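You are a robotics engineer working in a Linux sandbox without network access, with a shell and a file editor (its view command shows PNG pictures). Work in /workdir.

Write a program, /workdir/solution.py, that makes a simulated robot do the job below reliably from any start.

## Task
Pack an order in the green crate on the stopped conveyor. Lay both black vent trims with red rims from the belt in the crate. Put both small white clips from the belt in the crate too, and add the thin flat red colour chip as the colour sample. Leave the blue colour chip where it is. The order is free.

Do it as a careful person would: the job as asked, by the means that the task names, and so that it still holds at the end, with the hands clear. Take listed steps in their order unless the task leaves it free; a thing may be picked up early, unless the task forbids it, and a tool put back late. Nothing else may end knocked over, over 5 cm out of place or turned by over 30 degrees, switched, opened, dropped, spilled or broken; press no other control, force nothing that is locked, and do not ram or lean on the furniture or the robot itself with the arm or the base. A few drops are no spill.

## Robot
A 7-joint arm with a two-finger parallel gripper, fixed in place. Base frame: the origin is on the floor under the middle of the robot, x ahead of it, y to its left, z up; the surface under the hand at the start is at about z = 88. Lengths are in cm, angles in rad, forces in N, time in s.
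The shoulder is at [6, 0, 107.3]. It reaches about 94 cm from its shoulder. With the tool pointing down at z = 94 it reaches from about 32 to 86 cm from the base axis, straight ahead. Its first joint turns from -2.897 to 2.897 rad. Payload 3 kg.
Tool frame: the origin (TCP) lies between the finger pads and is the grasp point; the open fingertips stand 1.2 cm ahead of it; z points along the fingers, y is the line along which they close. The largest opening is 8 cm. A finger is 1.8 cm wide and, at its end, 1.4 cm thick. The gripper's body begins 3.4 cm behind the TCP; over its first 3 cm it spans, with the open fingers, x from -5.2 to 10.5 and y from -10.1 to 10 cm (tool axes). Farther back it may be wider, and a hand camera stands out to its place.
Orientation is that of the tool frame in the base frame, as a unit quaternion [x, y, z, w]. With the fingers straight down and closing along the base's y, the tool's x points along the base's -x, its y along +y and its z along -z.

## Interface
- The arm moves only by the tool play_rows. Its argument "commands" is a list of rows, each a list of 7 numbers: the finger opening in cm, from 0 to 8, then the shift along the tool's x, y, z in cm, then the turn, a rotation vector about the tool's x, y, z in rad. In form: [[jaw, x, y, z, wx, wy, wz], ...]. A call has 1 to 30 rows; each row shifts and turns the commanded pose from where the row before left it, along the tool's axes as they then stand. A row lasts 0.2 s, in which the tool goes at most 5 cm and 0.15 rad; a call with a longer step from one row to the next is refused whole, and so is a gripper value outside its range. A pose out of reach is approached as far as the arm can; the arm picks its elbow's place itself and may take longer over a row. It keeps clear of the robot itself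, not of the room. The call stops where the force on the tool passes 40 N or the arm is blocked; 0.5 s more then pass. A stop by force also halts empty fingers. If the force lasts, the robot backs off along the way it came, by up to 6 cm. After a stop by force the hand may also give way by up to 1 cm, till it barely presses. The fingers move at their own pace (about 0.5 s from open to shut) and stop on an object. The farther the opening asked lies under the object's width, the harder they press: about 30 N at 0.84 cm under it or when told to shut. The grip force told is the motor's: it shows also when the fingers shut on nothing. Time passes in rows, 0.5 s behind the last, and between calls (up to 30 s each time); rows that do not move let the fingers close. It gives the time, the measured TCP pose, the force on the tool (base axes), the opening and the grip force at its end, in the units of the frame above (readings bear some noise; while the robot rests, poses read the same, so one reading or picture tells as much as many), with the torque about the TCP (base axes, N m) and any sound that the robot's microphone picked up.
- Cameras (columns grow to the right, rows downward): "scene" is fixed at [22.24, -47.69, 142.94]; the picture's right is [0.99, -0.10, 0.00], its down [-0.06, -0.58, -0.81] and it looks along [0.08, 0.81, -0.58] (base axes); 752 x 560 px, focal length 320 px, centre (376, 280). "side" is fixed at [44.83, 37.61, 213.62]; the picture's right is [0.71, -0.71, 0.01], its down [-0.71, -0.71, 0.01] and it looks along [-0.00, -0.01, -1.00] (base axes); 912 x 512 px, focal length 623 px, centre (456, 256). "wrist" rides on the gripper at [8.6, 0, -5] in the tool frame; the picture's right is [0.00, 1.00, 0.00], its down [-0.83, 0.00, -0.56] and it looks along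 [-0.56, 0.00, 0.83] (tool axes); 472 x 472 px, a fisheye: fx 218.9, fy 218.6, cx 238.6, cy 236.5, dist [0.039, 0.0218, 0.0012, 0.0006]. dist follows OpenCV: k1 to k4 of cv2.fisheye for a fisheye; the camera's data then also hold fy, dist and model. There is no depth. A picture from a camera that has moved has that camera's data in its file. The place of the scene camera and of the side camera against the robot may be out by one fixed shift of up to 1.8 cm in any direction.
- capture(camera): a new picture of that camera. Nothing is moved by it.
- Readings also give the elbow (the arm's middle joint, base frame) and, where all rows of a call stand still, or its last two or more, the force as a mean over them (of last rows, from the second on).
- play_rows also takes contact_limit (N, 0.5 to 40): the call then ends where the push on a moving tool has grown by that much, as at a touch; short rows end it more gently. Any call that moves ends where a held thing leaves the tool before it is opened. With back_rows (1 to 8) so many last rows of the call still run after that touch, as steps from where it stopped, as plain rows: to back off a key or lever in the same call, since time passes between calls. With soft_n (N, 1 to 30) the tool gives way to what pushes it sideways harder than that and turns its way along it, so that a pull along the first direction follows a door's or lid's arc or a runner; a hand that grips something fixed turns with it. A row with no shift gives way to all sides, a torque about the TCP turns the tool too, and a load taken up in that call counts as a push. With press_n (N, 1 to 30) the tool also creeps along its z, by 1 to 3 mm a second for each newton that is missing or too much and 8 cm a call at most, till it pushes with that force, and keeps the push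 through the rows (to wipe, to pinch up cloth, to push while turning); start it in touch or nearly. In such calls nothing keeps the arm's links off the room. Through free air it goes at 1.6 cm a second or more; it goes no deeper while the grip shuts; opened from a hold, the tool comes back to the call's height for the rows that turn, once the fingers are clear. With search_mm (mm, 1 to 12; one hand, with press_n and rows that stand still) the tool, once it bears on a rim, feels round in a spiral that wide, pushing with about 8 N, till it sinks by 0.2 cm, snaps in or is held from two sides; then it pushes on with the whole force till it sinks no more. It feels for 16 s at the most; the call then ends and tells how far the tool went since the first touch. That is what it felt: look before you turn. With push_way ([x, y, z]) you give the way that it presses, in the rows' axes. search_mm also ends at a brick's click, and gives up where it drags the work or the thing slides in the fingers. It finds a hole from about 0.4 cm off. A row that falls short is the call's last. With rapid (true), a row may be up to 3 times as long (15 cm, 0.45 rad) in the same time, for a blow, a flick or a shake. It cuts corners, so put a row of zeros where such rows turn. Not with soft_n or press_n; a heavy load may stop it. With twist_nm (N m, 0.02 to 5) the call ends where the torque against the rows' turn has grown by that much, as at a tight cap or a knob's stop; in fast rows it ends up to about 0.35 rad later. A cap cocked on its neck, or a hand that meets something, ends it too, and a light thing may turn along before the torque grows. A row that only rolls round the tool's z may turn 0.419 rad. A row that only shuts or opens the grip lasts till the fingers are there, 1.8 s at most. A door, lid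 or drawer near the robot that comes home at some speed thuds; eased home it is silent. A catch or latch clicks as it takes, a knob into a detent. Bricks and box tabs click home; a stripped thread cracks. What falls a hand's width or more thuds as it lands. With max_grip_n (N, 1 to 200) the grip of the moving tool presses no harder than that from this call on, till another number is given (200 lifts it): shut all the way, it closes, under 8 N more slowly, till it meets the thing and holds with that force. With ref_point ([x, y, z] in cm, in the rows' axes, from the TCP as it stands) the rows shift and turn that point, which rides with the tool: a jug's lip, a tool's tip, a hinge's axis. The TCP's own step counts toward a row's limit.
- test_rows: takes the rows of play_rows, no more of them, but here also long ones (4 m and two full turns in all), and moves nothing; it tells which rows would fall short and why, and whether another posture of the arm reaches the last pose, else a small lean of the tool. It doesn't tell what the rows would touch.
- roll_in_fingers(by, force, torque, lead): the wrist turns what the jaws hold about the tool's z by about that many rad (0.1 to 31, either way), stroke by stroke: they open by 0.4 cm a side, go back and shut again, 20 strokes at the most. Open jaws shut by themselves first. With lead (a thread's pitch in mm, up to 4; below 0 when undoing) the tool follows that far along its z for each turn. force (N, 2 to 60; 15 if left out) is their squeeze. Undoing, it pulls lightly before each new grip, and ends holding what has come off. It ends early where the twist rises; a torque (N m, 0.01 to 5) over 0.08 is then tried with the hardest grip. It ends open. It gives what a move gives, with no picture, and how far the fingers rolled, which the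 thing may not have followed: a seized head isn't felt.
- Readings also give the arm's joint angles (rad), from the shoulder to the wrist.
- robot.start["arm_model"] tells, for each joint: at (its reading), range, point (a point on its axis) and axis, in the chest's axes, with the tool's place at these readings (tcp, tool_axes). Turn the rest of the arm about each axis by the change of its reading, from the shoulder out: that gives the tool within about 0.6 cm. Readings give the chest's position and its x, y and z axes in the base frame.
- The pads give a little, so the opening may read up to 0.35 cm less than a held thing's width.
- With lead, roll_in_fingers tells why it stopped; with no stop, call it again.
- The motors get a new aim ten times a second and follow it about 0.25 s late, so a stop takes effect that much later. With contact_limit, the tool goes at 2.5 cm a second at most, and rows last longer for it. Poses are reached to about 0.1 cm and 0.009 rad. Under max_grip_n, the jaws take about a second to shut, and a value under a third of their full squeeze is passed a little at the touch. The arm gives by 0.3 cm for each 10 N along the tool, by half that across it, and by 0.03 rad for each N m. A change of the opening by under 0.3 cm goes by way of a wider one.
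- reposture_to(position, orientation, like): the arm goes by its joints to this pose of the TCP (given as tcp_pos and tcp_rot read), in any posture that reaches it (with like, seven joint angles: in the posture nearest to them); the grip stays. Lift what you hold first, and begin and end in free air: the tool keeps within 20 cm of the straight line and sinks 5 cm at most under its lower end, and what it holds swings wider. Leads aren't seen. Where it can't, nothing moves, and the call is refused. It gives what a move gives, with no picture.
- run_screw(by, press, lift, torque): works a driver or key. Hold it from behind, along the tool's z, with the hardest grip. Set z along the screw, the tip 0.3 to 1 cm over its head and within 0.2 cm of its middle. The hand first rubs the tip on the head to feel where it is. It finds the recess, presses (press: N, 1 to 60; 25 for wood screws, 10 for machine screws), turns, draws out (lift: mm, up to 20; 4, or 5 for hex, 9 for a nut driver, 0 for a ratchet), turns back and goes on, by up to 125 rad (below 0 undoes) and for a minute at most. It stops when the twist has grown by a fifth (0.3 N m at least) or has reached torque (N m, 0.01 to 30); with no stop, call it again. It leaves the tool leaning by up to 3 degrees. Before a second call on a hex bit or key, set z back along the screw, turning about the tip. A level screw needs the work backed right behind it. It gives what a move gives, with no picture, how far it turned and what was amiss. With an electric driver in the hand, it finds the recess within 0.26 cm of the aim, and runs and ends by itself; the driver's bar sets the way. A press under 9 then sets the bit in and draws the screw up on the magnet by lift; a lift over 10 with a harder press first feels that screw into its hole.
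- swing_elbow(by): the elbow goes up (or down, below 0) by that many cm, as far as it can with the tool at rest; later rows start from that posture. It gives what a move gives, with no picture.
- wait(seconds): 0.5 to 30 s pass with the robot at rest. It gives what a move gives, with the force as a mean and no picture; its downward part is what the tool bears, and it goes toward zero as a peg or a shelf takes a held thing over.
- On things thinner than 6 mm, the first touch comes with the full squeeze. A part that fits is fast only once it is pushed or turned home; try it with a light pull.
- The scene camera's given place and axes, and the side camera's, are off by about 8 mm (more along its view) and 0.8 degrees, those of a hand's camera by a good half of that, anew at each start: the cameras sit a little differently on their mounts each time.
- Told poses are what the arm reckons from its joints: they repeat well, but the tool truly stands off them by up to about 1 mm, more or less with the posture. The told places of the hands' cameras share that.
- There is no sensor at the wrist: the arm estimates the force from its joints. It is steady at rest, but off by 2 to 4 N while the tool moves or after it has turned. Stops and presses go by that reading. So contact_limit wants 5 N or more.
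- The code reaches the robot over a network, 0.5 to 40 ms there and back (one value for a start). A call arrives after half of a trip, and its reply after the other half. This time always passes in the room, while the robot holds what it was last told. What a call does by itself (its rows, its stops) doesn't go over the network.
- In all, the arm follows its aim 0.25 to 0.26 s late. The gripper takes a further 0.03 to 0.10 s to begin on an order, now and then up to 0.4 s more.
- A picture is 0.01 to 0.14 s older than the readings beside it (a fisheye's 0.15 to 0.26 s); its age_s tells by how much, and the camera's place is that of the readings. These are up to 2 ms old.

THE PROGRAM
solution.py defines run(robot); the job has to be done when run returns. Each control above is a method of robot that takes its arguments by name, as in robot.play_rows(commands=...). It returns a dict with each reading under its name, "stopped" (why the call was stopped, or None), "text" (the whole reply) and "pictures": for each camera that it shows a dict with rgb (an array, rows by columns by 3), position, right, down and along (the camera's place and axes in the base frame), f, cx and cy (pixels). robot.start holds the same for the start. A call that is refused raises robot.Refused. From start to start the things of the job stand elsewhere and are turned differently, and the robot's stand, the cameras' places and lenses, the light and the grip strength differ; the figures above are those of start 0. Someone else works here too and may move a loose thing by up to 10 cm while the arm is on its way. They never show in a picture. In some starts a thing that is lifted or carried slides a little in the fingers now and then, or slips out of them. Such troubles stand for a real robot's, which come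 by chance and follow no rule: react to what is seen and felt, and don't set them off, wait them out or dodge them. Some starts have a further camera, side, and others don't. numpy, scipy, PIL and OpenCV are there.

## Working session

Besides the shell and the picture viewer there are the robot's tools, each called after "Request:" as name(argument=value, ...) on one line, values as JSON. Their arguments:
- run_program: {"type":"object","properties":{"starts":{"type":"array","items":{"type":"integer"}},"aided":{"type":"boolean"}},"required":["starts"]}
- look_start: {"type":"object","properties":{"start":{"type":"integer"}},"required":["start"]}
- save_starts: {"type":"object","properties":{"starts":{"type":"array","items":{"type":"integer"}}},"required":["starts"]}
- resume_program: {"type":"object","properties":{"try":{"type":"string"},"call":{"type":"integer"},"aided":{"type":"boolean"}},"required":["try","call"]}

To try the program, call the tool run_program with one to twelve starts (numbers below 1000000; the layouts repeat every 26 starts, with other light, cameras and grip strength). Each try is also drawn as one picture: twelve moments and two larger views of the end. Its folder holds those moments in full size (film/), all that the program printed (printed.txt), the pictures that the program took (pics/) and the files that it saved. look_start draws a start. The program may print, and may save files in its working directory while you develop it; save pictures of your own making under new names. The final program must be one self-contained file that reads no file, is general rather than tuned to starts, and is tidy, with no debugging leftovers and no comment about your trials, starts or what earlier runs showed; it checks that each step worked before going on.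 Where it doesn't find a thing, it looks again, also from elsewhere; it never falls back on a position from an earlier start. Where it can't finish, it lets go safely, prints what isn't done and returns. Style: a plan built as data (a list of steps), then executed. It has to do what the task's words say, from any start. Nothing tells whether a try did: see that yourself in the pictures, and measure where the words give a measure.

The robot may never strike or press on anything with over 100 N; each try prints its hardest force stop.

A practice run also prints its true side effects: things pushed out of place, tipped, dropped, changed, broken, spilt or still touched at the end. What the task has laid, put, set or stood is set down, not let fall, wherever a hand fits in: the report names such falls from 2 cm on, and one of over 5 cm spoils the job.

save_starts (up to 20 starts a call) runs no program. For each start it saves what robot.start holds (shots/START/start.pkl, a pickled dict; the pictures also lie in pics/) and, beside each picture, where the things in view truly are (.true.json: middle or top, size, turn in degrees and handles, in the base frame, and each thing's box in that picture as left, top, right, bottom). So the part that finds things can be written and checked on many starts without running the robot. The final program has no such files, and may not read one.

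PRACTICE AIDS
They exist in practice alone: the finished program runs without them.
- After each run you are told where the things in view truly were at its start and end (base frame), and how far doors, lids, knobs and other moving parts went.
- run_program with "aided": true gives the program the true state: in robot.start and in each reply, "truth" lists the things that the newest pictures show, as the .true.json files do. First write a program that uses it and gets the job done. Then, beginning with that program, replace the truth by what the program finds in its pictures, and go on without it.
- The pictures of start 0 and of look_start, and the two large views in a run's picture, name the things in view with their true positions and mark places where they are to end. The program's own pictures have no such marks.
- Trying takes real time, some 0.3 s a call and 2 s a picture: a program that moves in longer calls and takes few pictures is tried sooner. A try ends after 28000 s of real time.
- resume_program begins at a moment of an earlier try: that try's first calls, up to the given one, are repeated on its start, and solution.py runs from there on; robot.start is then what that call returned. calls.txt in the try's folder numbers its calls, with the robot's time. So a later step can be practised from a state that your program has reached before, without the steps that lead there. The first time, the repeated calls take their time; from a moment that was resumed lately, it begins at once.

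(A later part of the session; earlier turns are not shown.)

Request:
run_program(starts=[1104,1105,1106,1107,1108,1109,1110,1111,1112,1113,1114,1115])

```text
start 1104: the program ran to its end; ended at 353 s after 143 calls; force stops 0; side effects: none; picture: runs/034_start1104/film.png
truly, at the start (base frame, cm): white trim clip middle [34.2, 49.0, 89.1], turned 144.0 degrees; green crate middle [76.6, 6.7, 94.0], turned 131.0 degrees; white trim clip middle [-0.2, 75.6, 89.1], turned -72.0 degrees; red colour chip middle [41.5, 61.2, 88.1], turned 91.0 degrees; red-rimmed vent trim middle [21.6, 64.4, 89.0], turned -48.0 degrees; good crate top [76.6, 6.7, 88.4], turned 131.0 degrees; red-rimmed vent trim middle [42.1, 41.4, 89.0], turned -45.0 degrees
truly, at the end (base frame, cm): white trim clip middle [70.6, 16.6, 89.5], turned -58.0 degrees; green crate middle [76.6, 6.7, 94.0], turned 131.0 degrees; white trim clip middle [66.9, 14.4, 89.5], turned 39.0 degrees; red colour chip middle [77.5, 17.0, 88.6], turned 131.0 degrees; red-rimmed vent trim middle [80.1, 4.6, 91.6], turned -141.0 degrees; good crate top [76.6, 6.7, 88.4], turned 131.0 degrees; red-rimmed vent trim middle [80.1, 4.7, 89.6], turned -141.0 degrees
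truly, parts that move: conveyor speed dial turns from 0 (shut) to 270 (open) degrees: 135 at the start, 135 to 135 on the way, 135 at the end; conveyor ramp dial turns from 0 (shut) to 270 (open) degrees: 100 at the start, 100 to 100 on the way, 100 at the end; conveyor power switch turns from -12 (shut) to 12 (open) degrees: -12 at the start, -12 to -12 on the way, -12 at the end
The order is packed.

start 1105: the program ran to its end; ended at 297 s after 120 calls; force stops 0; side effects: none; picture: runs/034_start1105/film.png
truly, at the start (base frame, cm): white trim clip middle [37.2, 34.1, 89.1], turned 120.0 degrees; green crate middle [68.6, 18.5, 94.0], turned -19.0 degrees; white trim clip middle [17.3, 55.7, 89.1], turned 84.0 degrees; red colour chip middle [35.0, 57.6, 88.1], turned 25.0 degrees; red-rimmed vent trim middle [25.1, 71.1, 89.0], turned 138.0 degrees; good crate top [68.6, 18.5, 88.4], turned -19.0 degrees; red-rimmed vent trim middle [47.2, 47.0, 89.0], turned -45.0 degrees
truly, at the end (base frame, cm): white trim clip middle [57.1, 20.7, 89.5], turned -146.0 degrees; green crate middle [68.6, 18.5, 94.0], turned -19.0 degrees; white trim clip middle [57.2, 25.2, 89.5], turned -117.0 degrees; red colour chip middle [74.1, 24.1, 88.5], turned -19.0 degrees; red-rimmed vent trim middle [73.1, 20.7, 91.6], turned 71.0 degrees; good crate top [68.6, 18.5, 88.4], turned -19.0 degrees; red-rimmed vent trim middle [73.3, 20.2, 89.6], turned -109.0 degrees
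truly, parts that move: conveyor speed dial turns from 0 (shut) to 270 (open) degrees: 135 at the start, 135 to 135 on the way, 135 at the end; conveyor ramp dial turns from 0 (shut) to 270 (open) degrees: 100 at the start, 100 to 100 on the way, 100 at the end; conveyor power switch turns from -12 (shut) to 12 (open) degrees: -12 at the start, -12 to -12 on the way, -12 at the end
The order is packed.

start 1106: the program ran to its end; ended at 325 s after 133 calls; force stops 0; side effects: none; picture: runs/034_start1106/film.png
truly, at the start (base frame, cm): white trim clip middle [23.1, 38.8, 89.1], turned 139.0 degrees; green crate middle [72.1, 14.1, 94.0], turned -97.0 degrees; white trim clip middle [12.8, 68.7, 89.1], turned -140.0 degrees; red colour chip middle [36.4, 50.3, 88.1], turned 141.0 degrees; red-rimmed vent trim middle [24.1, 62.0, 89.0], turned -48.0 degrees; good crate top [72.1, 14.1, 88.4], turned -97.0 degrees; red-rimmed vent trim middle [50.9, 44.5, 89.0], turned 128.0 degrees
truly, at the end (base frame, cm): white trim clip middle [80.1, 19.2, 89.5], turned 162.0 degrees; green crate middle [72.1, 14.1, 94.0], turned -97.0 degrees; white trim clip middle [79.5, 14.5, 89.5], turned 175.0 degrees; red colour chip middle [64.4, 9.5, 88.6], turned -96.0 degrees; red-rimmed vent trim middle [69.1, 18.3, 91.6], turned -7.0 degrees; good crate top [72.1, 14.1, 88.4], turned -97.0 degrees; red-rimmed vent trim middle [69.2, 18.3, 89.6], turned -7.0 degrees
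truly, parts that move: conveyor speed dial turns from 0 (shut) to 270 (open) degrees: 135 at the start, 135 to 135 on the way, 135 at the end; conveyor ramp dial turns from 0 (shut) to 270 (open) degrees: 100 at the start, 100 to 100 on the way, 100 at the end; conveyor direction switch turns from -20 (shut) to 20 (open) degrees: -20 at the start, -20 to -20 on the way, -20 at the end
lay both vent trims in the crate: the vent trim has slipped
The order is packed.

start 1107: the program ran to its end; ended at 448 s after 185 calls; force stops 0; side effects: none; picture: runs/034_start1107/film.png
truly, at the start (base frame, cm): white trim clip middle [48.9, -29.6, 89.1], turned 109.0 degrees; green crate middle [9.3, -82.5, 94.0], turned -116.0 degrees; white trim clip middle [48.8, -15.3, 89.1], turned 103.0 degrees; red colour chip middle [55.4, -32.9, 88.1], turned 98.0 degrees; red-rimmed vent trim middle [69.1, -20.0, 89.0], turned -133.0 degrees; good crate top [9.3, -82.5, 88.4], turned -116.0 degrees; red-rimmed vent trim middle [36.9, -52.6, 89.0], turned 64.0 degrees
truly, at the end (base frame, cm): white trim clip middle [13.0, -70.6, 89.5], turned -73.0 degrees; green crate middle [9.3, -82.5, 94.0], turned -116.0 degrees; white trim clip middle [16.5, -73.7, 89.5], turned -74.0 degrees; red colour chip middle [18.3, -80.3, 88.5], turned 63.0 degrees; red-rimmed vent trim middle [9.4, -86.6, 91.6], turned 153.0 degrees; good crate top [9.3, -82.5, 88.4], turned -116.0 degrees; red-rimmed vent trim middle [9.1, -86.5, 89.6], turned 153.0 degrees
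truly, parts that move: conveyor speed dial turns from 0 (shut) to 270 (open) degrees: 135 at the start, 135 to 135 on the way, 135 at the end; conveyor ramp dial turns from 0 (shut) to 270 (open) degrees: 100 at the start, 100 to 100 on the way, 100 at the end; conveyor direction switch turns from -20 (shut) to 20 (open) degrees: -20 at the start, -20 to -20 on the way, -20 at the end
put both clips in the crate: the fingers missed the white clip
put both clips in the crate: the white clip has slipped
The order is packed.

start 1108: the program ran to its end; ended at 482 s after 194 calls; force stops 0; side effects: none; picture: runs/034_start1108/film.png
truly, at the start (base frame, cm): white trim clip middle [51.3, 32.1, 89.1], turned -19.0 degrees; green crate middle [53.8, -25.0, 94.0], turned -90.0 degrees; white trim clip middle [43.0, 58.3, 89.1], turned -90.0 degrees; red colour chip middle [60.8, 28.5, 88.1], turned -154.0 degrees; red-rimmed vent trim middle [55.8, 43.9, 89.0], turned -93.0 degrees; good crate top [53.8, -25.0, 88.4], turned -90.0 degrees; red-rimmed vent trim middle [54.0, 13.1, 89.0], turned -90.0 degrees
truly, at the end (base frame, cm): white trim clip middle [55.4, -13.1, 89.1], turned 166.0 degrees; green crate middle [53.8, -25.0, 94.0], turned -90.0 degrees; white trim clip middle [51.4, -14.2, 89.5], turned 113.0 degrees; red colour chip middle [61.1, -27.5, 88.5], turned -90.0 degrees; red-rimmed vent trim middle [56.7, -28.7, 91.5], turned 179.0 degrees; good crate top [53.8, -25.0, 88.4], turned -90.0 degrees; red-rimmed vent trim middle [56.9, -28.7, 89.6], turned 179.0 degrees
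truly, parts that move: conveyor speed dial turns from 0 (shut) to 270 (open) degrees: 135 at the start, 135 to 135 on the way, 135 at the end; conveyor ramp dial turns from 0 (shut) to 270 (open) degrees: 100 at the start, 100 to 100 on the way, 100 at the end; conveyor run switch turns from -20 (shut) to 20 (open) degrees: 20 at the start, 20 to 20 on the way, 20 at the end; conveyor power switch turns from -12 (shut) to 12 (open) degrees: -12 at the start, -12 to -12 on the way, -12 at the end
put both clips in the crate: the arm was stopped (stopped in row 15: the held thing left the tool)
put both clips in the crate: the arm was stopped (stopped in row 9: the held thing left the tool)
put both clips in the crate: the white clip cannot be reached
put both clips in the crate: the white clip cannot be reached
put both clips in the crate: the white clip cannot be reached
put both clips in the crate: the white clip cannot be reached
put both clips in the crate: the white clip cannot be reached
put both clips in the crate: the white clip cannot be reached
put both clips in the crate: the white clip cannot be reached
put both clips in the crate: the white clip cannot be reached
put both clips in the crate: the white clip cannot be reached
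put both clips in the crate: the white clip cannot be reached
Could not put both clips in the crate.
lay both vent trims in the crate: the arm was stopped (stopped in row 10: the held thing left the tool)
The order is packed.

start 1109: the program ran to its end; ended at 403 s after 159 calls; force stops 0; side effects: none; picture: runs/034_start1109/film.png
truly, at the start (base frame, cm): white trim clip middle [58.5, 6.7, 89.1], turned -131.0 degrees; green crate middle [64.1, -49.7, 94.0], turned -101.0 degrees; white trim clip middle [67.1, 50.6, 89.1], turned -124.0 degrees; red colour chip middle [70.8, 11.1, 88.1], turned 2.0 degrees; red-rimmed vent trim middle [60.9, 25.6, 89.0], turned -93.0 degrees; good crate top [64.1, -49.7, 88.4], turned -101.0 degrees; red-rimmed vent trim middle [59.5, -10.9, 89.0], turned -117.0 degrees
truly, at the end (base frame, cm): white trim clip middle [57.6, -42.7, 89.5], turned 116.0 degrees; green crate middle [64.1, -49.1, 94.0], turned -102.0 degrees; white trim clip middle [64.6, -37.3, 89.5], turned -147.0 degrees; red colour chip middle [72.4, -44.2, 88.5], turned -102.0 degrees; red-rimmed vent trim middle [65.9, -53.2, 91.5], turned 167.0 degrees; good crate top [64.1, -49.1, 88.4], turned -102.0 degrees; red-rimmed vent trim middle [66.1, -53.3, 89.5], turned 167.0 degrees
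truly, parts that move: conveyor speed dial turns from 0 (shut) to 270 (open) degrees: 135 at the start, 135 to 135 on the way, 135 at the end; conveyor ramp dial turns from 0 (shut) to 270 (open) degrees: 100 at the start, 100 to 100 on the way, 100 at the end; conveyor run switch turns from -20 (shut) to 20 (open) degrees: 20 at the start, 20 to 20 on the way, 20 at the end; conveyor power switch turns from -12 (shut) to 12 (open) degrees: -12 at the start, -12 to -12 on the way, -12 at the end
draw the crate clear of the rods: the crate's way is not clear
The order is packed.

start 1110: the program ran to its end; ended at 576 s after 244 calls; force stops 0; side effects: none; picture: runs/034_start1110/film.png
truly, at the start (base frame, cm): white trim clip middle [18.7, 39.2, 89.1], turned -46.0 degrees; green crate middle [72.8, 2.8, 94.0], turned -16.0 degrees; white trim clip middle [9.5, 48.2, 89.1], turned -108.0 degrees; red colour chip middle [23.5, 47.2, 88.1], turned 80.0 degrees; red-rimmed vent trim middle [25.4, 67.0, 89.0], turned -135.0 degrees; good crate top [72.8, 2.8, 88.4], turned -16.0 degrees; red-rimmed vent trim middle [41.3, 33.7, 89.0], turned -48.0 degrees
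truly, at the end (base frame, cm): white trim clip middle [64.3, -3.3, 89.5], turned -136.0 degrees; green crate middle [72.2, 2.5, 94.0], turned -18.0 degrees; white trim clip middle [60.8, 4.0, 89.5], turned 62.0 degrees; red colour chip middle [68.4, 5.6, 92.4], turned 65.0 degrees; red-rimmed vent trim middle [77.1, 4.1, 89.4], turned -108.0 degrees; good crate top [72.2, 2.5, 88.4], turned -18.0 degrees; red-rimmed vent trim middle [76.7, 3.8, 91.4], turned -109.0 degrees
truly, parts that move: conveyor speed dial turns from 0 (shut) to 270 (open) degrees: 135 at the start, 135 to 135 on the way, 135 at the end; conveyor ramp dial turns from 0 (shut) to 270 (open) degrees: 100 at the start, 100 to 100 on the way, 100 at the end; conveyor power switch turns from -12 (shut) to 12 (open) degrees: -12 at the start, -12 to -12 on the way, -12 at the end; conveyor direction switch turns from -20 (shut) to 20 (open) degrees: -20 at the start, -20 to -20 on the way, -20 at the end; conveyor run switch turns from -20 (shut) to 20 (open) degrees: 20 at the start, 20 to 20 on the way, 20 at the end
add the red chip: the arm was stopped (stopped in row 16: the held thing left the tool)
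add the red chip: the red chip has slipped
add the red chip: the red chip cannot be reached
add the red chip: the red chip cannot be reached
add the red chip: the red chip cannot be reached
add the red chip: the red chip cannot be reached
add the red chip: the red chip cannot be reached
add the red chip: the red chip cannot be reached
add the red chip: the red chip cannot be reached
add the red chip: the red chip cannot be reached
Could not add the red chip.
make up what is missing: the arm was stopped (stopped in row 12: the held thing left the tool)
The order is packed.

start 1111: the program ran to its end; ended at 372 s after 151 calls; force stops 0; side effects: none; picture: runs/034_start1111/film.png
truly, at the start (base frame, cm): white trim clip middle [33.8, 33.2, 89.1], turned 89.0 degrees; green crate middle [74.7, 1.8, 94.0], turned -3.0 degrees; white trim clip middle [6.6, 50.8, 89.1], turned -137.0 degrees; red colour chip middle [38.1, 38.8, 88.1], turned 154.0 degrees; red-rimmed vent trim middle [29.5, 56.4, 89.0], turned -18.0 degrees; good crate top [74.7, 1.8, 88.4], turned -3.0 degrees; red-rimmed vent trim middle [48.0, 28.4, 89.0], turned -45.0 degrees
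truly, at the end (base frame, cm): white trim clip middle [62.7, 0.7, 89.5], turned 82.0 degrees; green crate middle [74.7, 1.8, 94.0], turned -3.0 degrees; white trim clip middle [63.5, 4.9, 89.5], turned -130.0 degrees; red colour chip middle [68.7, 9.1, 88.6], turned 177.0 degrees; red-rimmed vent trim middle [78.8, 4.4, 91.6], turned 90.0 degrees; good crate top [74.7, 1.8, 88.4], turned -3.0 degrees; red-rimmed vent trim middle [78.9, 4.1, 89.6], turned -93.0 degrees
truly, parts that move: conveyor speed dial turns from 0 (shut) to 270 (open) degrees: 135 at the start, 135 to 135 on the way, 135 at the end; conveyor ramp dial turns from 0 (shut) to 270 (open) degrees: 100 at the start, 100 to 100 on the way, 100 at the end
put both clips in the crate: the fingers missed the white clip
add the red chip: the arm was stopped (stopped in row 9: the held thing left the tool)
The order is packed.

start 1112: the program ran to its end; ended at 391 s after 157 calls; force stops 0; side effects: none; picture: runs/034_start1112/film.png
truly, at the start (base frame, cm): white trim clip middle [56.4, -0.4, 89.1], turned 153.0 degrees; green crate middle [53.5, -57.6, 94.0], turned -93.0 degrees; white trim clip middle [50.0, 34.6, 89.1], turned -89.0 degrees; red colour chip middle [64.1, 1.9, 88.1], turned 92.0 degrees; red-rimmed vent trim middle [59.4, 22.8, 89.0], turned -91.0 degrees; good crate top [53.5, -57.6, 88.4], turned -93.0 degrees; red-rimmed vent trim middle [49.1, -14.9, 89.0], turned -94.0 degrees
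truly, at the end (base frame, cm): white trim clip middle [51.1, -45.1, 89.5], turned -95.0 degrees; green crate middle [53.1, -57.5, 94.0], turned -93.0 degrees; white trim clip middle [54.9, -45.5, 89.5], turned 24.0 degrees; red colour chip middle [60.7, -50.8, 88.6], turned 86.0 degrees; red-rimmed vent trim middle [55.6, -61.4, 89.6], turned 176.0 degrees; good crate top [53.1, -57.5, 88.4], turned -93.0 degrees; red-rimmed vent trim middle [55.2, -61.3, 91.6], turned 176.0 degrees
truly, parts that move: conveyor ramp dial turns from 0 (shut) to 270 (open) degrees: 100 at the start, 100 to 100 on the way, 100 at the end; conveyor speed dial turns from 0 (shut) to 270 (open) degrees: 135 at the start, 135 to 135 on the way, 135 at the end
The order is packed.

start 1113: the program ran to its end; ended at 305 s after 121 calls; force stops 0; side effects: none; picture: runs/034_start1113/film.png
truly, at the start (base frame, cm): white trim clip middle [22.8, 46.1, 89.1], turned 12.0 degrees; green crate middle [62.5, 20.0, 94.0], turned 123.0 degrees; white trim clip middle [10.7, 73.5, 89.1], turned -126.0 degrees; red colour chip middle [45.4, 60.0, 88.1], turned 54.0 degrees; red-rimmed vent trim middle [21.2, 61.7, 89.0], turned -43.0 degrees; good crate top [62.5, 20.0, 88.4], turned 123.0 degrees; red-rimmed vent trim middle [35.1, 39.9, 89.0], turned 135.0 degrees
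truly, at the end (base frame, cm): white trim clip middle [56.8, 14.9, 89.5], turned -101.0 degrees; green crate middle [62.5, 20.0, 94.0], turned 123.0 degrees; white trim clip middle [52.8, 22.3, 89.5], turned -36.0 degrees; red colour chip middle [66.1, 28.2, 88.6], turned 122.0 degrees; red-rimmed vent trim middle [63.0, 24.9, 91.6], turned -149.0 degrees; good crate top [62.5, 20.0, 88.4], turned 123.0 degrees; red-rimmed vent trim middle [63.3, 25.0, 89.7], turned 32.0 degrees
The order is packed.

start 1114: the program ran to its end; ended at 496 s after 210 calls; force stops 0; side effects: none; picture: runs/034_start1114/film.png
truly, at the start (base frame, cm): white trim clip middle [29.8, 41.9, 89.1], turned -105.0 degrees; green crate middle [81.5, 6.7, 94.0], turned 156.0 degrees; white trim clip middle [9.4, 71.9, 89.1], turned -177.0 degrees; red colour chip middle [38.0, 53.0, 88.1], turned -40.0 degrees; red-rimmed vent trim middle [27.6, 66.1, 89.0], turned 124.0 degrees; good crate top [81.5, 6.7, 88.4], turned 156.0 degrees; red-rimmed vent trim middle [46.5, 38.4, 89.0], turned 151.0 degrees
truly, at the end (base frame, cm): white trim clip middle [70.9, 23.5, 89.5], turned 41.0 degrees; green crate middle [80.9, 6.8, 94.0], turned 155.0 degrees; white trim clip middle [67.5, 8.1, 89.5], turned -21.0 degrees; red colour chip middle [77.1, 16.2, 88.5], turned -25.0 degrees; red-rimmed vent trim middle [83.8, 5.0, 91.4], turned 67.0 degrees; good crate top [80.9, 6.8, 88.4], turned 155.0 degrees; red-rimmed vent trim middle [84.2, 5.2, 89.5], turned -115.0 degrees
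truly, parts that move: conveyor ramp dial turns from 0 (shut) to 270 (open) degrees: 100 at the start, 100 to 100 on the way, 100 at the end; conveyor speed dial turns from 0 (shut) to 270 (open) degrees: 135 at the start, 135 to 135 on the way, 135 at the end
put both clips in the crate: the fingers missed the white clip
lay both vent trims in the crate: the arm was stopped (stopped in row 16: the held thing left the tool)
lay both vent trims in the crate: the arm was stopped (stopped in row 10: the held thing left the tool)
lay both vent trims in the crate: the arm was stopped (stopped in row 11: the held thing left the tool)
The order is packed.

start 1115: the program ran to its end; ended at 315 s after 120 calls; force stops 0; side effects: none; picture: runs/034_start1115/film.png
truly, at the start (base frame, cm): white trim clip middle [35.1, 52.5, 89.1], turned 72.0 degrees; green crate middle [71.0, 7.9, 94.0], turned 137.0 degrees; white trim clip middle [23.6, 49.5, 89.1], turned 120.0 degrees; red colour chip middle [42.6, 64.0, 88.1], turned -17.0 degrees; red-rimmed vent trim middle [12.4, 60.8, 89.0], turned -47.0 degrees; good crate top [71.0, 7.9, 88.4], turned 137.0 degrees; red-rimmed vent trim middle [47.6, 39.4, 89.0], turned 178.0 degrees
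truly, at the end (base frame, cm): white trim clip middle [63.3, 16.6, 89.5], turned 73.0 degrees; green crate middle [71.0, 7.9, 94.0], turned 137.0 degrees; white trim clip middle [60.4, 14.3, 89.5], turned 120.0 degrees; red colour chip middle [77.0, 12.4, 88.5], turned -44.0 degrees; red-rimmed vent trim middle [75.6, 7.5, 91.5], turned -134.0 degrees; good crate top [71.0, 7.9, 88.4], turned 137.0 degrees; red-rimmed vent trim middle [75.9, 7.9, 89.6], turned -134.0 degrees
truly, parts that move: conveyor ramp dial turns from 0 (shut) to 270 (open) degrees: 100 at the start, 100 to 100 on the way, 100 at the end; conveyor speed dial turns from 0 (shut) to 270 (open) degrees: 135 at the start, 135 to 135 on the way, 135 at the end
The order is packed.
```

```bash
cd /workdir/dev; cp ../solution.py final_034.py; mkdir -p bak5; cp p[0-9]*.py bak5/; ls ../runs/034_start1110/film ../runs/034_start1110/pics | head -30; python3 - <<'E'
import cv2,numpy as np
ims=[]
for s in range(1104,1116):
    im=cv2.imread(f'/workdir/runs/034_start{s}/film.png')[600:,:]
    c=im[:,700:1220].copy(); cv2.putText(c,str(s),(5,25),0,.8,(0,255,255),2); ims.append(c)
cv2.imwrite('s.png',cv2.resize(np.vstack([np.hstack(ims[i:i+4]) for i in (0,4,8)]),None,fx=.8,fy=.8,interpolation=cv2.INTER_AREA))
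E
```

```text
../runs/034_start1110/film:
00_0s.png
01_25s.png
02_74s.png
03_90s.png
04_122s.png
05_161s.png
06_201s.png
07_257s.png
08_333s.png
09_392s.png
10_486s.png
11_576s.png

../runs/034_start1110/pics:
000_scene.json
000_scene.png
000_side.json
000_side.png
000_wrist.json
000_wrist.png
002_wrist.json
002_wrist.png
005_wrist.json
005_wrist.png
007_wrist.json
007_wrist.png
009_wrist.json
009_wrist.png
012_wrist.json
```

View /workdir/dev/s.png

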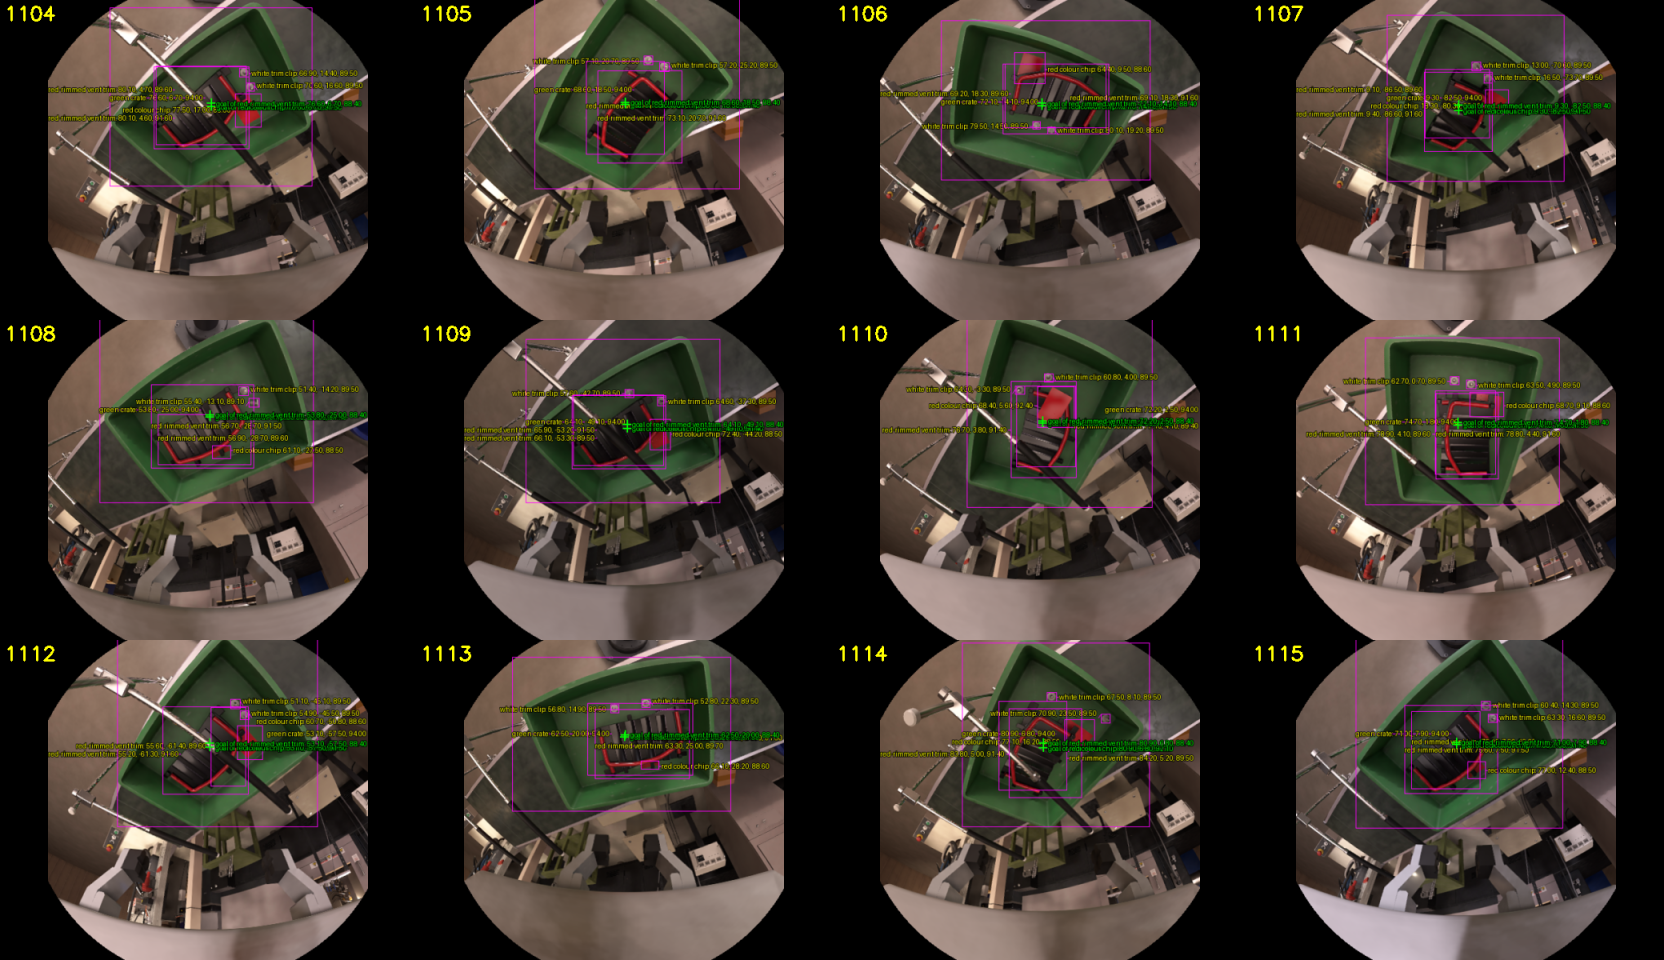

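Request:
run_program(starts=[1116,1117,1118,1119,1120,1121,1122,1123,1124,1125,1126,1127])

```text
start 1116: the program ran to its end; ended at 328 s after 125 calls; force stops 0; side effects: none; picture: runs/035_start1116/film.png
truly, at the start (base frame, cm): white trim clip middle [56.4, 32.1, 89.1], turned -84.0 degrees; green crate middle [60.3, -22.0, 94.0], turned -25.0 degrees; white trim clip middle [48.0, 63.3, 89.1], turned -90.0 degrees; red colour chip middle [70.1, 32.9, 88.1], turned -3.0 degrees; red-rimmed vent trim middle [60.9, 48.9, 89.0], turned -93.0 degrees; good crate top [60.3, -22.0, 88.4], turned -25.0 degrees; red-rimmed vent trim middle [61.7, 16.6, 89.0], turned 80.0 degrees
truly, at the end (base frame, cm): white trim clip middle [62.5, -14.9, 89.5], turned 5.0 degrees; green crate middle [60.3, -22.0, 94.0], turned -25.0 degrees; white trim clip middle [68.7, -18.1, 89.5], turned 0.0 degrees; red colour chip middle [58.4, -29.1, 88.5], turned 154.0 degrees; red-rimmed vent trim middle [55.6, -23.2, 91.5], turned 64.0 degrees; good crate top [60.3, -22.0, 88.4], turned -25.0 degrees; red-rimmed vent trim middle [62.4, -27.0, 89.6], turned -116.0 degrees
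truly, parts that move: conveyor speed dial turns from 0 (shut) to 270 (open) degrees: 135 at the start, 135 to 135 on the way, 135 at the end; conveyor ramp dial turns from 0 (shut) to 270 (open) degrees: 100 at the start, 100 to 100 on the way, 100 at the end; conveyor power switch turns from -12 (shut) to 12 (open) degrees: -12 at the start, -12 to -12 on the way, -12 at the end
The order is packed.

start 1117: the program ran to its end; ended at 338 s after 134 calls; force stops 0; side effects: none; picture: runs/035_start1117/film.png
truly, at the start (base frame, cm): white trim clip middle [57.9, 23.6, 89.1], turned -2.0 degrees; green crate middle [62.9, -38.4, 94.0], turned 78.0 degrees; white trim clip middle [48.0, 55.7, 89.1], turned -90.0 degrees; red colour chip middle [68.7, 25.8, 88.1], turned -135.0 degrees; red-rimmed vent trim middle [60.9, 41.3, 89.0], turned -93.0 degrees; good crate top [62.9, -38.4, 88.4], turned 78.0 degrees; red-rimmed vent trim middle [59.0, 10.5, 89.0], turned -90.0 degrees
truly, at the end (base frame, cm): white trim clip middle [58.8, -48.8, 89.5], turned -16.0 degrees; green crate middle [62.9, -38.4, 94.0], turned 78.0 degrees; white trim clip middle [62.6, -50.7, 89.5], turned -172.0 degrees; red colour chip middle [69.6, -41.2, 88.5], turned -103.0 degrees; red-rimmed vent trim middle [66.6, -35.5, 91.5], turned 170.0 degrees; good crate top [62.9, -38.4, 88.4], turned 78.0 degrees; red-rimmed vent trim middle [66.2, -35.3, 89.6], turned -12.0 degrees
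truly, parts that move: conveyor speed dial turns from 0 (shut) to 270 (open) degrees: 135 at the start, 135 to 135 on the way, 135 at the end; conveyor ramp dial turns from 0 (shut) to 270 (open) degrees: 100 at the start, 100 to 100 on the way, 100 at the end; conveyor power switch turns from -12 (shut) to 12 (open) degrees: -12 at the start, -12 to -12 on the way, -12 at the end
lay both vent trims in the crate: the vent trim has slipped
The order is packed.

start 1118: the program ran to its end; ended at 322 s after 124 calls; force stops 0; side effects: none; picture: runs/035_start1118/film.png
truly, at the start (base frame, cm): white trim clip middle [18.2, 50.6, 89.1], turned 109.0 degrees; green crate middle [67.0, 22.8, 94.0], turned -41.0 degrees; white trim clip middle [-0.1, 69.2, 89.1], turned -31.0 degrees; red colour chip middle [39.1, 73.9, 88.1], turned -30.0 degrees; red-rimmed vent trim middle [19.3, 79.9, 89.0], turned -25.0 degrees; good crate top [67.0, 22.8, 88.4], turned -41.0 degrees; red-rimmed vent trim middle [45.8, 54.0, 89.0], turned -55.0 degrees
truly, at the end (base frame, cm): white trim clip middle [56.5, 29.3, 89.5], turned -94.0 degrees; green crate middle [67.0, 22.8, 94.0], turned -41.0 degrees; white trim clip middle [59.2, 32.6, 89.5], turned 81.0 degrees; red colour chip middle [69.8, 29.8, 88.6], turned 139.0 degrees; red-rimmed vent trim middle [71.8, 22.5, 91.6], turned -131.0 degrees; good crate top [67.0, 22.8, 88.4], turned -41.0 degrees; red-rimmed vent trim middle [71.5, 22.8, 89.6], turned -131.0 degrees
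truly, parts that move: conveyor speed dial turns from 0 (shut) to 270 (open) degrees: 135 at the start, 135 to 135 on the way, 135 at the end; conveyor ramp dial turns from 0 (shut) to 270 (open) degrees: 100 at the start, 100 to 100 on the way, 100 at the end; conveyor direction switch turns from -20 (shut) to 20 (open) degrees: -20 at the start, -20 to -20 on the way, -20 at the end; conveyor run switch turns from -20 (shut) to 20 (open) degrees: 20 at the start, 20 to 20 on the way, 20 at the end; conveyor power switch turns from -12 (shut) to 12 (open) degrees: -12 at the start, -12 to -12 on the way, -12 at the end
The order is packed.

start 1119: the program ran to its end; ended at 348 s after 126 calls; force stops 0; side effects: none; picture: runs/035_start1119/film.png
truly, at the start (base frame, cm): white trim clip middle [55.3, 28.3, 89.1], turned 5.0 degrees; green crate middle [62.2, -36.3, 94.0], turned -137.0 degrees; white trim clip middle [48.0, 54.6, 89.1], turned -90.0 degrees; red colour chip middle [63.3, 24.8, 88.1], turned 70.0 degrees; red-rimmed vent trim middle [56.6, 40.6, 89.0], turned 83.0 degrees; good crate top [62.2, -36.3, 88.4], turned -137.0 degrees; red-rimmed vent trim middle [59.0, 9.4, 89.0], turned -90.0 degrees
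truly, at the end (base frame, cm): white trim clip middle [71.2, -38.0, 89.5], turned 95.0 degrees; green crate middle [62.2, -36.3, 94.0], turned -137.0 degrees; white trim clip middle [67.2, -41.7, 89.5], turned 0.0 degrees; red colour chip middle [58.8, -29.5, 88.6], turned -137.0 degrees; red-rimmed vent trim middle [62.9, -31.5, 91.6], turned 132.0 degrees; good crate top [62.2, -36.3, 88.4], turned -137.0 degrees; red-rimmed vent trim middle [62.6, -31.3, 89.7], turned -47.0 degrees
truly, parts that move: conveyor speed dial turns from 0 (shut) to 270 (open) degrees: 135 at the start, 135 to 135 on the way, 135 at the end; conveyor ramp dial turns from 0 (shut) to 270 (open) degrees: 100 at the start, 100 to 100 on the way, 100 at the end
The order is packed.

start 1120: the program ran to its end; ended at 402 s after 158 calls; force stops 0; side effects: none; picture: runs/035_start1120/film.png
truly, at the start (base frame, cm): white trim clip middle [38.7, -7.5, 89.1], turned -114.0 degrees; green crate middle [50.5, -50.3, 94.0], turned 97.0 degrees; white trim clip middle [43.1, 20.0, 89.1], turned -129.0 degrees; red colour chip middle [48.8, 2.0, 88.1], turned 74.0 degrees; red-rimmed vent trim middle [62.3, 19.9, 89.0], turned -79.0 degrees; good crate top [50.5, -50.3, 88.4], turned 97.0 degrees; red-rimmed vent trim middle [57.9, -13.7, 89.0], turned 98.0 degrees
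truly, at the end (base frame, cm): white trim clip middle [50.9, -37.5, 89.5], turned 75.0 degrees; green crate middle [50.5, -50.3, 94.0], turned 97.0 degrees; white trim clip middle [43.1, -37.0, 89.5], turned 31.0 degrees; red colour chip middle [56.9, -44.2, 88.6], turned 96.0 degrees; red-rimmed vent trim middle [52.5, -54.1, 91.6], turned -175.0 degrees; good crate top [50.5, -50.3, 88.4], turned 97.0 degrees; red-rimmed vent trim middle [52.6, -54.0, 89.6], turned -174.0 degrees
truly, parts that move: conveyor speed dial turns from 0 (shut) to 270 (open) degrees: 135 at the start, 135 to 135 on the way, 135 at the end; conveyor ramp dial turns from 0 (shut) to 270 (open) degrees: 100 at the start, 100 to 100 on the way, 100 at the end
lay both vent trims in the crate: the arm was stopped (stopped in row 17: the held thing left the tool)
The order is packed.

start 1121: the program ran to its end; ended at 329 s after 132 calls; force stops 0; side effects: none; picture: runs/035_start1121/film.png
truly, at the start (base frame, cm): white trim clip middle [60.2, 25.3, 89.1], turned -148.0 degrees; green crate middle [68.2, -14.3, 94.0], turned 180.0 degrees; white trim clip middle [53.0, 57.6, 89.1], turned -90.0 degrees; red colour chip middle [80.6, 43.8, 88.1], turned -37.0 degrees; red-rimmed vent trim middle [59.4, 42.9, 89.0], turned 104.0 degrees; good crate top [68.2, -14.3, 88.4], turned 180.0 degrees; red-rimmed vent trim middle [64.0, 12.4, 89.0], turned -90.0 degrees
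truly, at the end (base frame, cm): white trim clip middle [69.0, -7.1, 89.5], turned -59.0 degrees; green crate middle [68.2, -14.3, 94.0], turned 180.0 degrees; white trim clip middle [75.2, -7.1, 89.5], turned 1.0 degrees; red colour chip middle [61.6, -21.9, 88.5], turned 179.0 degrees; red-rimmed vent trim middle [64.3, -17.3, 91.5], turned 88.0 degrees; good crate top [68.2, -14.3, 88.4], turned 180.0 degrees; red-rimmed vent trim middle [64.5, -17.5, 89.6], turned -92.0 degrees
truly, parts that move: conveyor ramp dial turns from 0 (shut) to 270 (open) degrees: 100 at the start, 100 to 100 on the way, 100 at the end; conveyor speed dial turns from 0 (shut) to 270 (open) degrees: 135 at the start, 135 to 135 on the way, 135 at the end; conveyor power switch turns from -12 (shut) to 12 (open) degrees: -12 at the start, -12 to -12 on the way, -12 at the end; conveyor run switch turns from -20 (shut) to 20 (open) degrees: 20 at the start, 20 to 20 on the way, 20 at the end; conveyor direction switch turns from -20 (shut) to 20 (open) degrees: -20 at the start, -20 to -20 on the way, -20 at the end
add the red chip: the red chip has slipped
lay both vent trims in the crate: the fingertips did not come down right at the vent trim
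The order is packed.

start 1122: the program ran to its end; ended at 391 s after 158 calls; force stops 0; side effects: none; picture: runs/035_start1122/film.png
truly, at the start (base frame, cm): white trim clip middle [38.2, -37.3, 89.1], turned -133.0 degrees; green crate middle [3.8, -88.8, 94.0], turned 74.0 degrees; white trim clip middle [62.8, -22.9, 89.1], turned 178.0 degrees; red colour chip middle [51.5, -59.8, 88.1], turned -150.0 degrees; red-rimmed vent trim middle [61.5, -43.0, 89.0], turned -48.0 degrees; good crate top [3.8, -88.8, 88.4], turned 74.0 degrees; red-rimmed vent trim middle [32.3, -64.5, 89.0], turned -120.0 degrees
truly, at the end (base frame, cm): white trim clip middle [-1.6, -79.9, 89.5], turned 136.0 degrees; green crate middle [3.8, -88.5, 94.0], turned 73.0 degrees; white trim clip middle [5.7, -76.5, 89.5], turned -25.0 degrees; red colour chip middle [12.3, -84.9, 88.5], turned -108.0 degrees; red-rimmed vent trim middle [5.5, -92.9, 91.5], turned 161.0 degrees; good crate top [3.8, -88.5, 88.4], turned 73.0 degrees; red-rimmed vent trim middle [5.2, -92.9, 89.5], turned 162.0 degrees
truly, parts that move: conveyor ramp dial turns from 0 (shut) to 270 (open) degrees: 100 at the start, 100 to 100 on the way, 100 at the end; conveyor speed dial turns from 0 (shut) to 270 (open) degrees: 135 at the start, 135 to 135 on the way, 135 at the end; conveyor power switch turns from -12 (shut) to 12 (open) degrees: -12 at the start, -12 to -12 on the way, -12 at the end
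The order is packed.

start 1123: the program ran to its end; ended at 304 s after 116 calls; force stops 0; side effects: none; picture: runs/035_start1123/film.png
truly, at the start (base frame, cm): white trim clip middle [49.8, 34.0, 89.1], turned 92.0 degrees; green crate middle [52.2, -17.5, 94.0], turned -85.0 degrees; white trim clip middle [43.0, 63.2, 89.1], turned -90.0 degrees; red colour chip middle [42.9, 33.4, 88.1], turned 91.0 degrees; red-rimmed vent trim middle [55.8, 48.8, 89.0], turned -93.0 degrees; good crate top [52.2, -17.5, 88.4], turned -85.0 degrees; red-rimmed vent trim middle [46.4, 18.5, 89.0], turned 94.0 degrees
truly, at the end (base frame, cm): white trim clip middle [49.5, -6.6, 89.5], turned -179.0 degrees; green crate middle [52.2, -17.5, 94.0], turned -85.0 degrees; white trim clip middle [44.2, -10.6, 89.5], turned 111.0 degrees; red colour chip middle [59.8, -22.9, 88.6], turned 95.0 degrees; red-rimmed vent trim middle [55.5, -21.1, 91.7], turned -175.0 degrees; good crate top [52.2, -17.5, 88.4], turned -85.0 degrees; red-rimmed vent trim middle [55.6, -21.0, 89.7], turned -176.0 degrees
truly, parts that move: conveyor speed dial turns from 0 (shut) to 270 (open) degrees: 135 at the start, 135 to 135 on the way, 135 at the end; conveyor ramp dial turns from 0 (shut) to 270 (open) degrees: 100 at the start, 100 to 100 on the way, 100 at the end; conveyor power switch turns from -12 (shut) to 12 (open) degrees: -12 at the start, -12 to -12 on the way, -12 at the end; conveyor run switch turns from -20 (shut) to 20 (open) degrees: 20 at the start, 20 to 20 on the way, 20 at the end; conveyor direction switch turns from -20 (shut) to 20 (open) degrees: -20 at the start, -20 to -20 on the way, -20 at the end
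The order is packed.

start 1124: the program ran to its end; ended at 615 s after 286 calls; force stops 1, the hardest at 40 N; side effects: none; picture: runs/035_start1124/film.png
truly, at the start (base frame, cm): white trim clip middle [41.2, 2.7, 89.1], turned 78.0 degrees; green crate middle [43.4, -58.2, 94.0], turned -124.0 degrees; white trim clip middle [41.3, 35.1, 89.1], turned 28.0 degrees; red colour chip middle [34.8, 7.1, 88.1], turned 21.0 degrees; red-rimmed vent trim middle [40.8, 22.8, 89.0], turned -93.0 degrees; good crate top [43.4, -58.2, 88.4], turned -124.0 degrees; red-rimmed vent trim middle [34.0, -13.7, 89.0], turned -109.0 degrees
truly, at the end (base frame, cm): white trim clip middle [37.9, -53.5, 89.5], turned -81.0 degrees; green crate middle [43.5, -58.2, 94.0], turned -124.0 degrees; white trim clip middle [41.0, -48.7, 89.5], turned -62.0 degrees; red colour chip middle [53.0, -56.9, 88.6], turned 56.0 degrees; red-rimmed vent trim middle [43.8, -62.9, 91.5], turned 146.0 degrees; good crate top [43.5, -58.2, 88.4], turned -124.0 degrees; red-rimmed vent trim middle [44.2, -63.2, 89.6], turned -35.0 degrees
truly, parts that move: conveyor ramp dial turns from 0 (shut) to 270 (open) degrees: 100 at the start, 100 to 100 on the way, 100 at the end; conveyor speed dial turns from 0 (shut) to 270 (open) degrees: 135 at the start, 135 to 135 on the way, 135 at the end
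draw the crate clear of the rods: the vent trim has slipped
put both clips in the crate: the fingers missed the white clip
lay both vent trims in the crate: the arm was stopped (stopped in row 10: the held thing left the tool)
make up what is missing: no red chip is seen on the belt
make up what is missing: no red chip is seen on the belt
make up what is missing: no red chip is seen on the belt
make up what is missing: no red chip is seen on the belt
make up what is missing: no red chip is seen on the belt
make up what is missing: no red chip is seen on the belt
Could not make up what is missing.
Not done: 1 of 1 red chip(s) not seen laid in the crate

start 1125: the program ran to its end; ended at 357 s after 136 calls; force stops 0; side effects: none; picture: runs/035_start1125/film.png
truly, at the start (base frame, cm): white trim clip middle [31.0, 41.0, 89.1], turned 138.0 degrees; green crate middle [77.5, 7.2, 94.0], turned 69.0 degrees; white trim clip middle [24.7, 73.7, 89.1], turned -30.0 degrees; red colour chip middle [38.3, 48.6, 88.1], turned 129.0 degrees; red-rimmed vent trim middle [27.8, 58.3, 89.0], turned -48.0 degrees; good crate top [77.5, 7.2, 88.4], turned 69.0 degrees; red-rimmed vent trim middle [48.2, 35.2, 89.0], turned -45.0 degrees
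truly, at the end (base frame, cm): white trim clip middle [70.9, 10.4, 89.5], turned -15.0 degrees; green crate middle [77.5, 7.2, 94.0], turned 69.0 degrees; white trim clip middle [68.0, 2.7, 89.5], turned 128.0 degrees; red colour chip middle [73.3, 16.5, 88.6], turned -111.0 degrees; red-rimmed vent trim middle [79.0, 2.6, 91.5], turned 159.0 degrees; good crate top [77.5, 7.2, 88.4], turned 69.0 degrees; red-rimmed vent trim middle [78.6, 2.7, 89.5], turned 159.0 degrees
truly, parts that move: conveyor speed dial turns from 0 (shut) to 270 (open) degrees: 135 at the start, 135 to 135 on the way, 135 at the end; conveyor ramp dial turns from 0 (shut) to 270 (open) degrees: 100 at the start, 100 to 100 on the way, 100 at the end; conveyor power switch turns from -12 (shut) to 12 (open) degrees: -12 at the start, -12 to -12 on the way, -12 at the end
put both clips in the crate: the fingers missed the white clip
The order is packed.

start 1126: the program ran to its end; ended at 463 s after 190 calls; force stops 0; side effects: none; picture: runs/035_start1126/film.png
truly, at the start (base frame, cm): white trim clip middle [35.2, 36.9, 89.1], turned -55.0 degrees; green crate middle [88.4, 4.4, 94.0], turned 51.0 degrees; white trim clip middle [13.6, 70.4, 89.1], turned -61.0 degrees; red colour chip middle [50.0, 55.0, 88.1], turned -146.0 degrees; red-rimmed vent trim middle [33.1, 60.0, 89.0], turned -48.0 degrees; good crate top [88.4, 4.4, 88.4], turned 51.0 degrees; red-rimmed vent trim middle [59.4, 27.5, 89.0], turned -21.0 degrees
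truly, at the end (base frame, cm): white trim clip middle [94.1, 14.8, 89.5], turned 121.0 degrees; green crate middle [88.6, 4.4, 94.0], turned 51.0 degrees; white trim clip middle [81.2, 6.4, 89.5], turned -151.0 degrees; red colour chip middle [86.9, 13.5, 88.6], turned -129.0 degrees; red-rimmed vent trim middle [88.7, -0.6, 91.5], turned 140.0 degrees; red-rimmed vent trim middle [88.4, -0.2, 89.5], turned 140.0 degrees
truly, parts that move: conveyor speed dial turns from 0 (shut) to 270 (open) degrees: 135 at the start, 135 to 135 on the way, 135 at the end; conveyor ramp dial turns from 0 (shut) to 270 (open) degrees: 100 at the start, 100 to 100 on the way, 100 at the end
lay both vent trims in the crate: the arm was stopped (stopped in row 15: the held thing left the tool)
The order is packed.

start 1127: the program ran to its end; ended at 549 s after 264 calls; force stops 0; side effects: none; picture: runs/035_start1127/film.png
truly, at the start (base frame, cm): white trim clip middle [31.9, 40.0, 89.1], turned 161.0 degrees; green crate middle [77.1, 1.8, 94.0], turned 87.0 degrees; white trim clip middle [7.2, 62.9, 89.1], turned 103.0 degrees; red colour chip middle [44.8, 54.5, 88.1], turned -132.0 degrees; red-rimmed vent trim middle [22.5, 53.1, 89.0], turned 137.0 degrees; good crate top [77.1, 1.8, 88.4], turned 87.0 degrees; red-rimmed vent trim middle [49.5, 34.3, 89.0], turned 133.0 degrees
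truly, at the end (base frame, cm): white trim clip middle [79.6, 13.2, 89.5], turned -87.0 degrees; green crate middle [77.1, 1.8, 94.0], turned 87.0 degrees; white trim clip middle [75.2, 13.9, 89.5], turned -96.0 degrees; red colour chip middle [68.0, 4.7, 91.8], turned -93.0 degrees; red-rimmed vent trim middle [74.1, -1.9, 89.4], turned 177.0 degrees; good crate top [77.1, 1.8, 88.4], turned 87.0 degrees; red-rimmed vent trim middle [74.1, -1.9, 91.4], turned 177.0 degrees
add the red chip: the arm was stopped (stopped in row 18: the held thing left the tool)
add the red chip: the fingers missed the red chip
add the red chip: the fingers missed the red chip
add the red chip: the fallen red chip is not seen
add the red chip: the red chip is no longer there
add the red chip: the fallen red chip is not seen
lay both vent trims in the crate: the vent trim has slipped
make up what is missing: no red chip is seen on the belt
make up what is missing: no red chip is seen on the belt
make up what is missing: no red chip is seen on the belt
make up what is missing: no red chip is seen on the belt
make up what is missing: no red chip is seen on the belt
make up what is missing: no red chip is seen on the belt
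Could not make up what is missing.
Not done: 1 of 1 red chip(s) not seen laid in the crate
```

```bash
cd /workdir; head -5 runs/035_start1124/calls.txt | cut -c1-250; grep -n -i "40 N\|limit" runs/035_start1124/calls.txt | cut -c1-220 | head; ls runs/035_start1124/pics | grep png | tr '\n' ' '; echo;  ls runs/035_start1127/pics | grep png | tr '\n' ' '; cat runs/035_start1124/pics/002_wrist.json
```

```text
1 0.8 s play_rows
2 5.1 s play_rows
3 5.1 s capture
4 7.0 s play_rows
5 7.1 s capture
000_scene.png 000_side.png 000_wrist.png 004_wrist.png 006_wrist.png 008_wrist.png 011_wrist.png 013_wrist.png 016_wrist.png 018_wrist.png 021_wrist.png 023_wrist.png 027_wrist.png 030_wrist.png 034_wrist.png 043_wrist.png 048_wrist.png 051_wrist.png 063_wrist.png 066_wrist.png 077_wrist.png 080_wrist.png 103_wrist.png 108_wrist.png 130_wrist.png 133_wrist.png 149_wrist.png 152_wrist.png 161_wrist.png 170_wrist.png 173_wrist.png 184_wrist.png 187_wrist.png 195_wrist.png 204_wrist.png 206_wrist.png 208_wrist.png 210_wrist.png 212_wrist.png 214_wrist.png 216_wrist.png 219_wrist.png 221_wrist.png 223_wrist.png 225_wrist.png 227_wrist.png 229_wrist.png 231_wrist.png 234_wrist.png 236_wrist.png 238_wrist.png 240_wrist.png 242_wrist.png 244_wrist.png 246_wrist.png 248_wrist.png 251_wrist.png 253_wrist.png 255_wrist.png 257_wrist.png 259_wrist.png 262_wrist.png 264_wrist.png 266_wrist.png 269_wrist.png 271_wrist.png 273_wrist.png 275_wrist.png 277_wrist.png 279_wrist.png 281_wrist.png 283_wrist.png 285_wrist.png 288_wrist.png 290_wrist.png 292_wrist.png 294_wrist.png 296_wrist.png 298_wrist.png 300_wrist.png 302_wrist.png 304_wrist.png 307_wrist.png 309_wrist.png 311_wrist.png 314_wrist.png 316_wrist.png 326_wrist.png 
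000_scene.png 000_side.png 000_wrist.png 004_wrist.png 006_wrist.png 008_wrist.png 011_wrist.png 013_wrist.png 016_wrist.png 018_wrist.png 021_wrist.png 023_wrist.png 026_wrist.png 028_wrist.png 032_wrist.png 055_wrist.png 061_wrist.png 083_wrist.png 086_wrist.png 098_wrist.png 099_wrist.png 102_wrist.png 113_wrist.png 116_wrist.png 126_wrist.png 129_wrist.png 132_wrist.png 135_wrist.png 137_wrist.png 139_wrist.png 143_wrist.png 154_wrist.png 157_wrist.png 165_wrist.png 174_wrist.png 178_wrist.png 185_wrist.png 193_wrist.png 196_wrist.png 198_wrist.png 200_wrist.png 202_wrist.png 204_wrist.png 206_wrist.png 208_wrist.png 210_wrist.png 213_wrist.png 215_wrist.png 217_wrist.png 219_wrist.png 221_wrist.png 223_wrist.png 225_wrist.png 228_wrist.png 230_wrist.png 232_wrist.png 234_wrist.png 236_wrist.png 238_wrist.png 240_wrist.png 242_wrist.png 245_wrist.png 247_wrist.png 249_wrist.png 251_wrist.png 253_wrist.png 255_wrist.png 257_wrist.png 259_wrist.png 262_wrist.png 264_wrist.png 266_wrist.png 268_wrist.png 270_wrist.png 272_wrist.png 274_wrist.png 276_wrist.png 278_wrist.png 281_wrist.png 283_wrist.png 285_wrist.png 287_wrist.png 289_wrist.png 291_wrist.png 293_wrist.png 295_wrist.png 297_wrist.png 300_wrist.png 302_wrist.png cat: runs/035_start1124/pics/002_wrist.json: No such file or directory
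```

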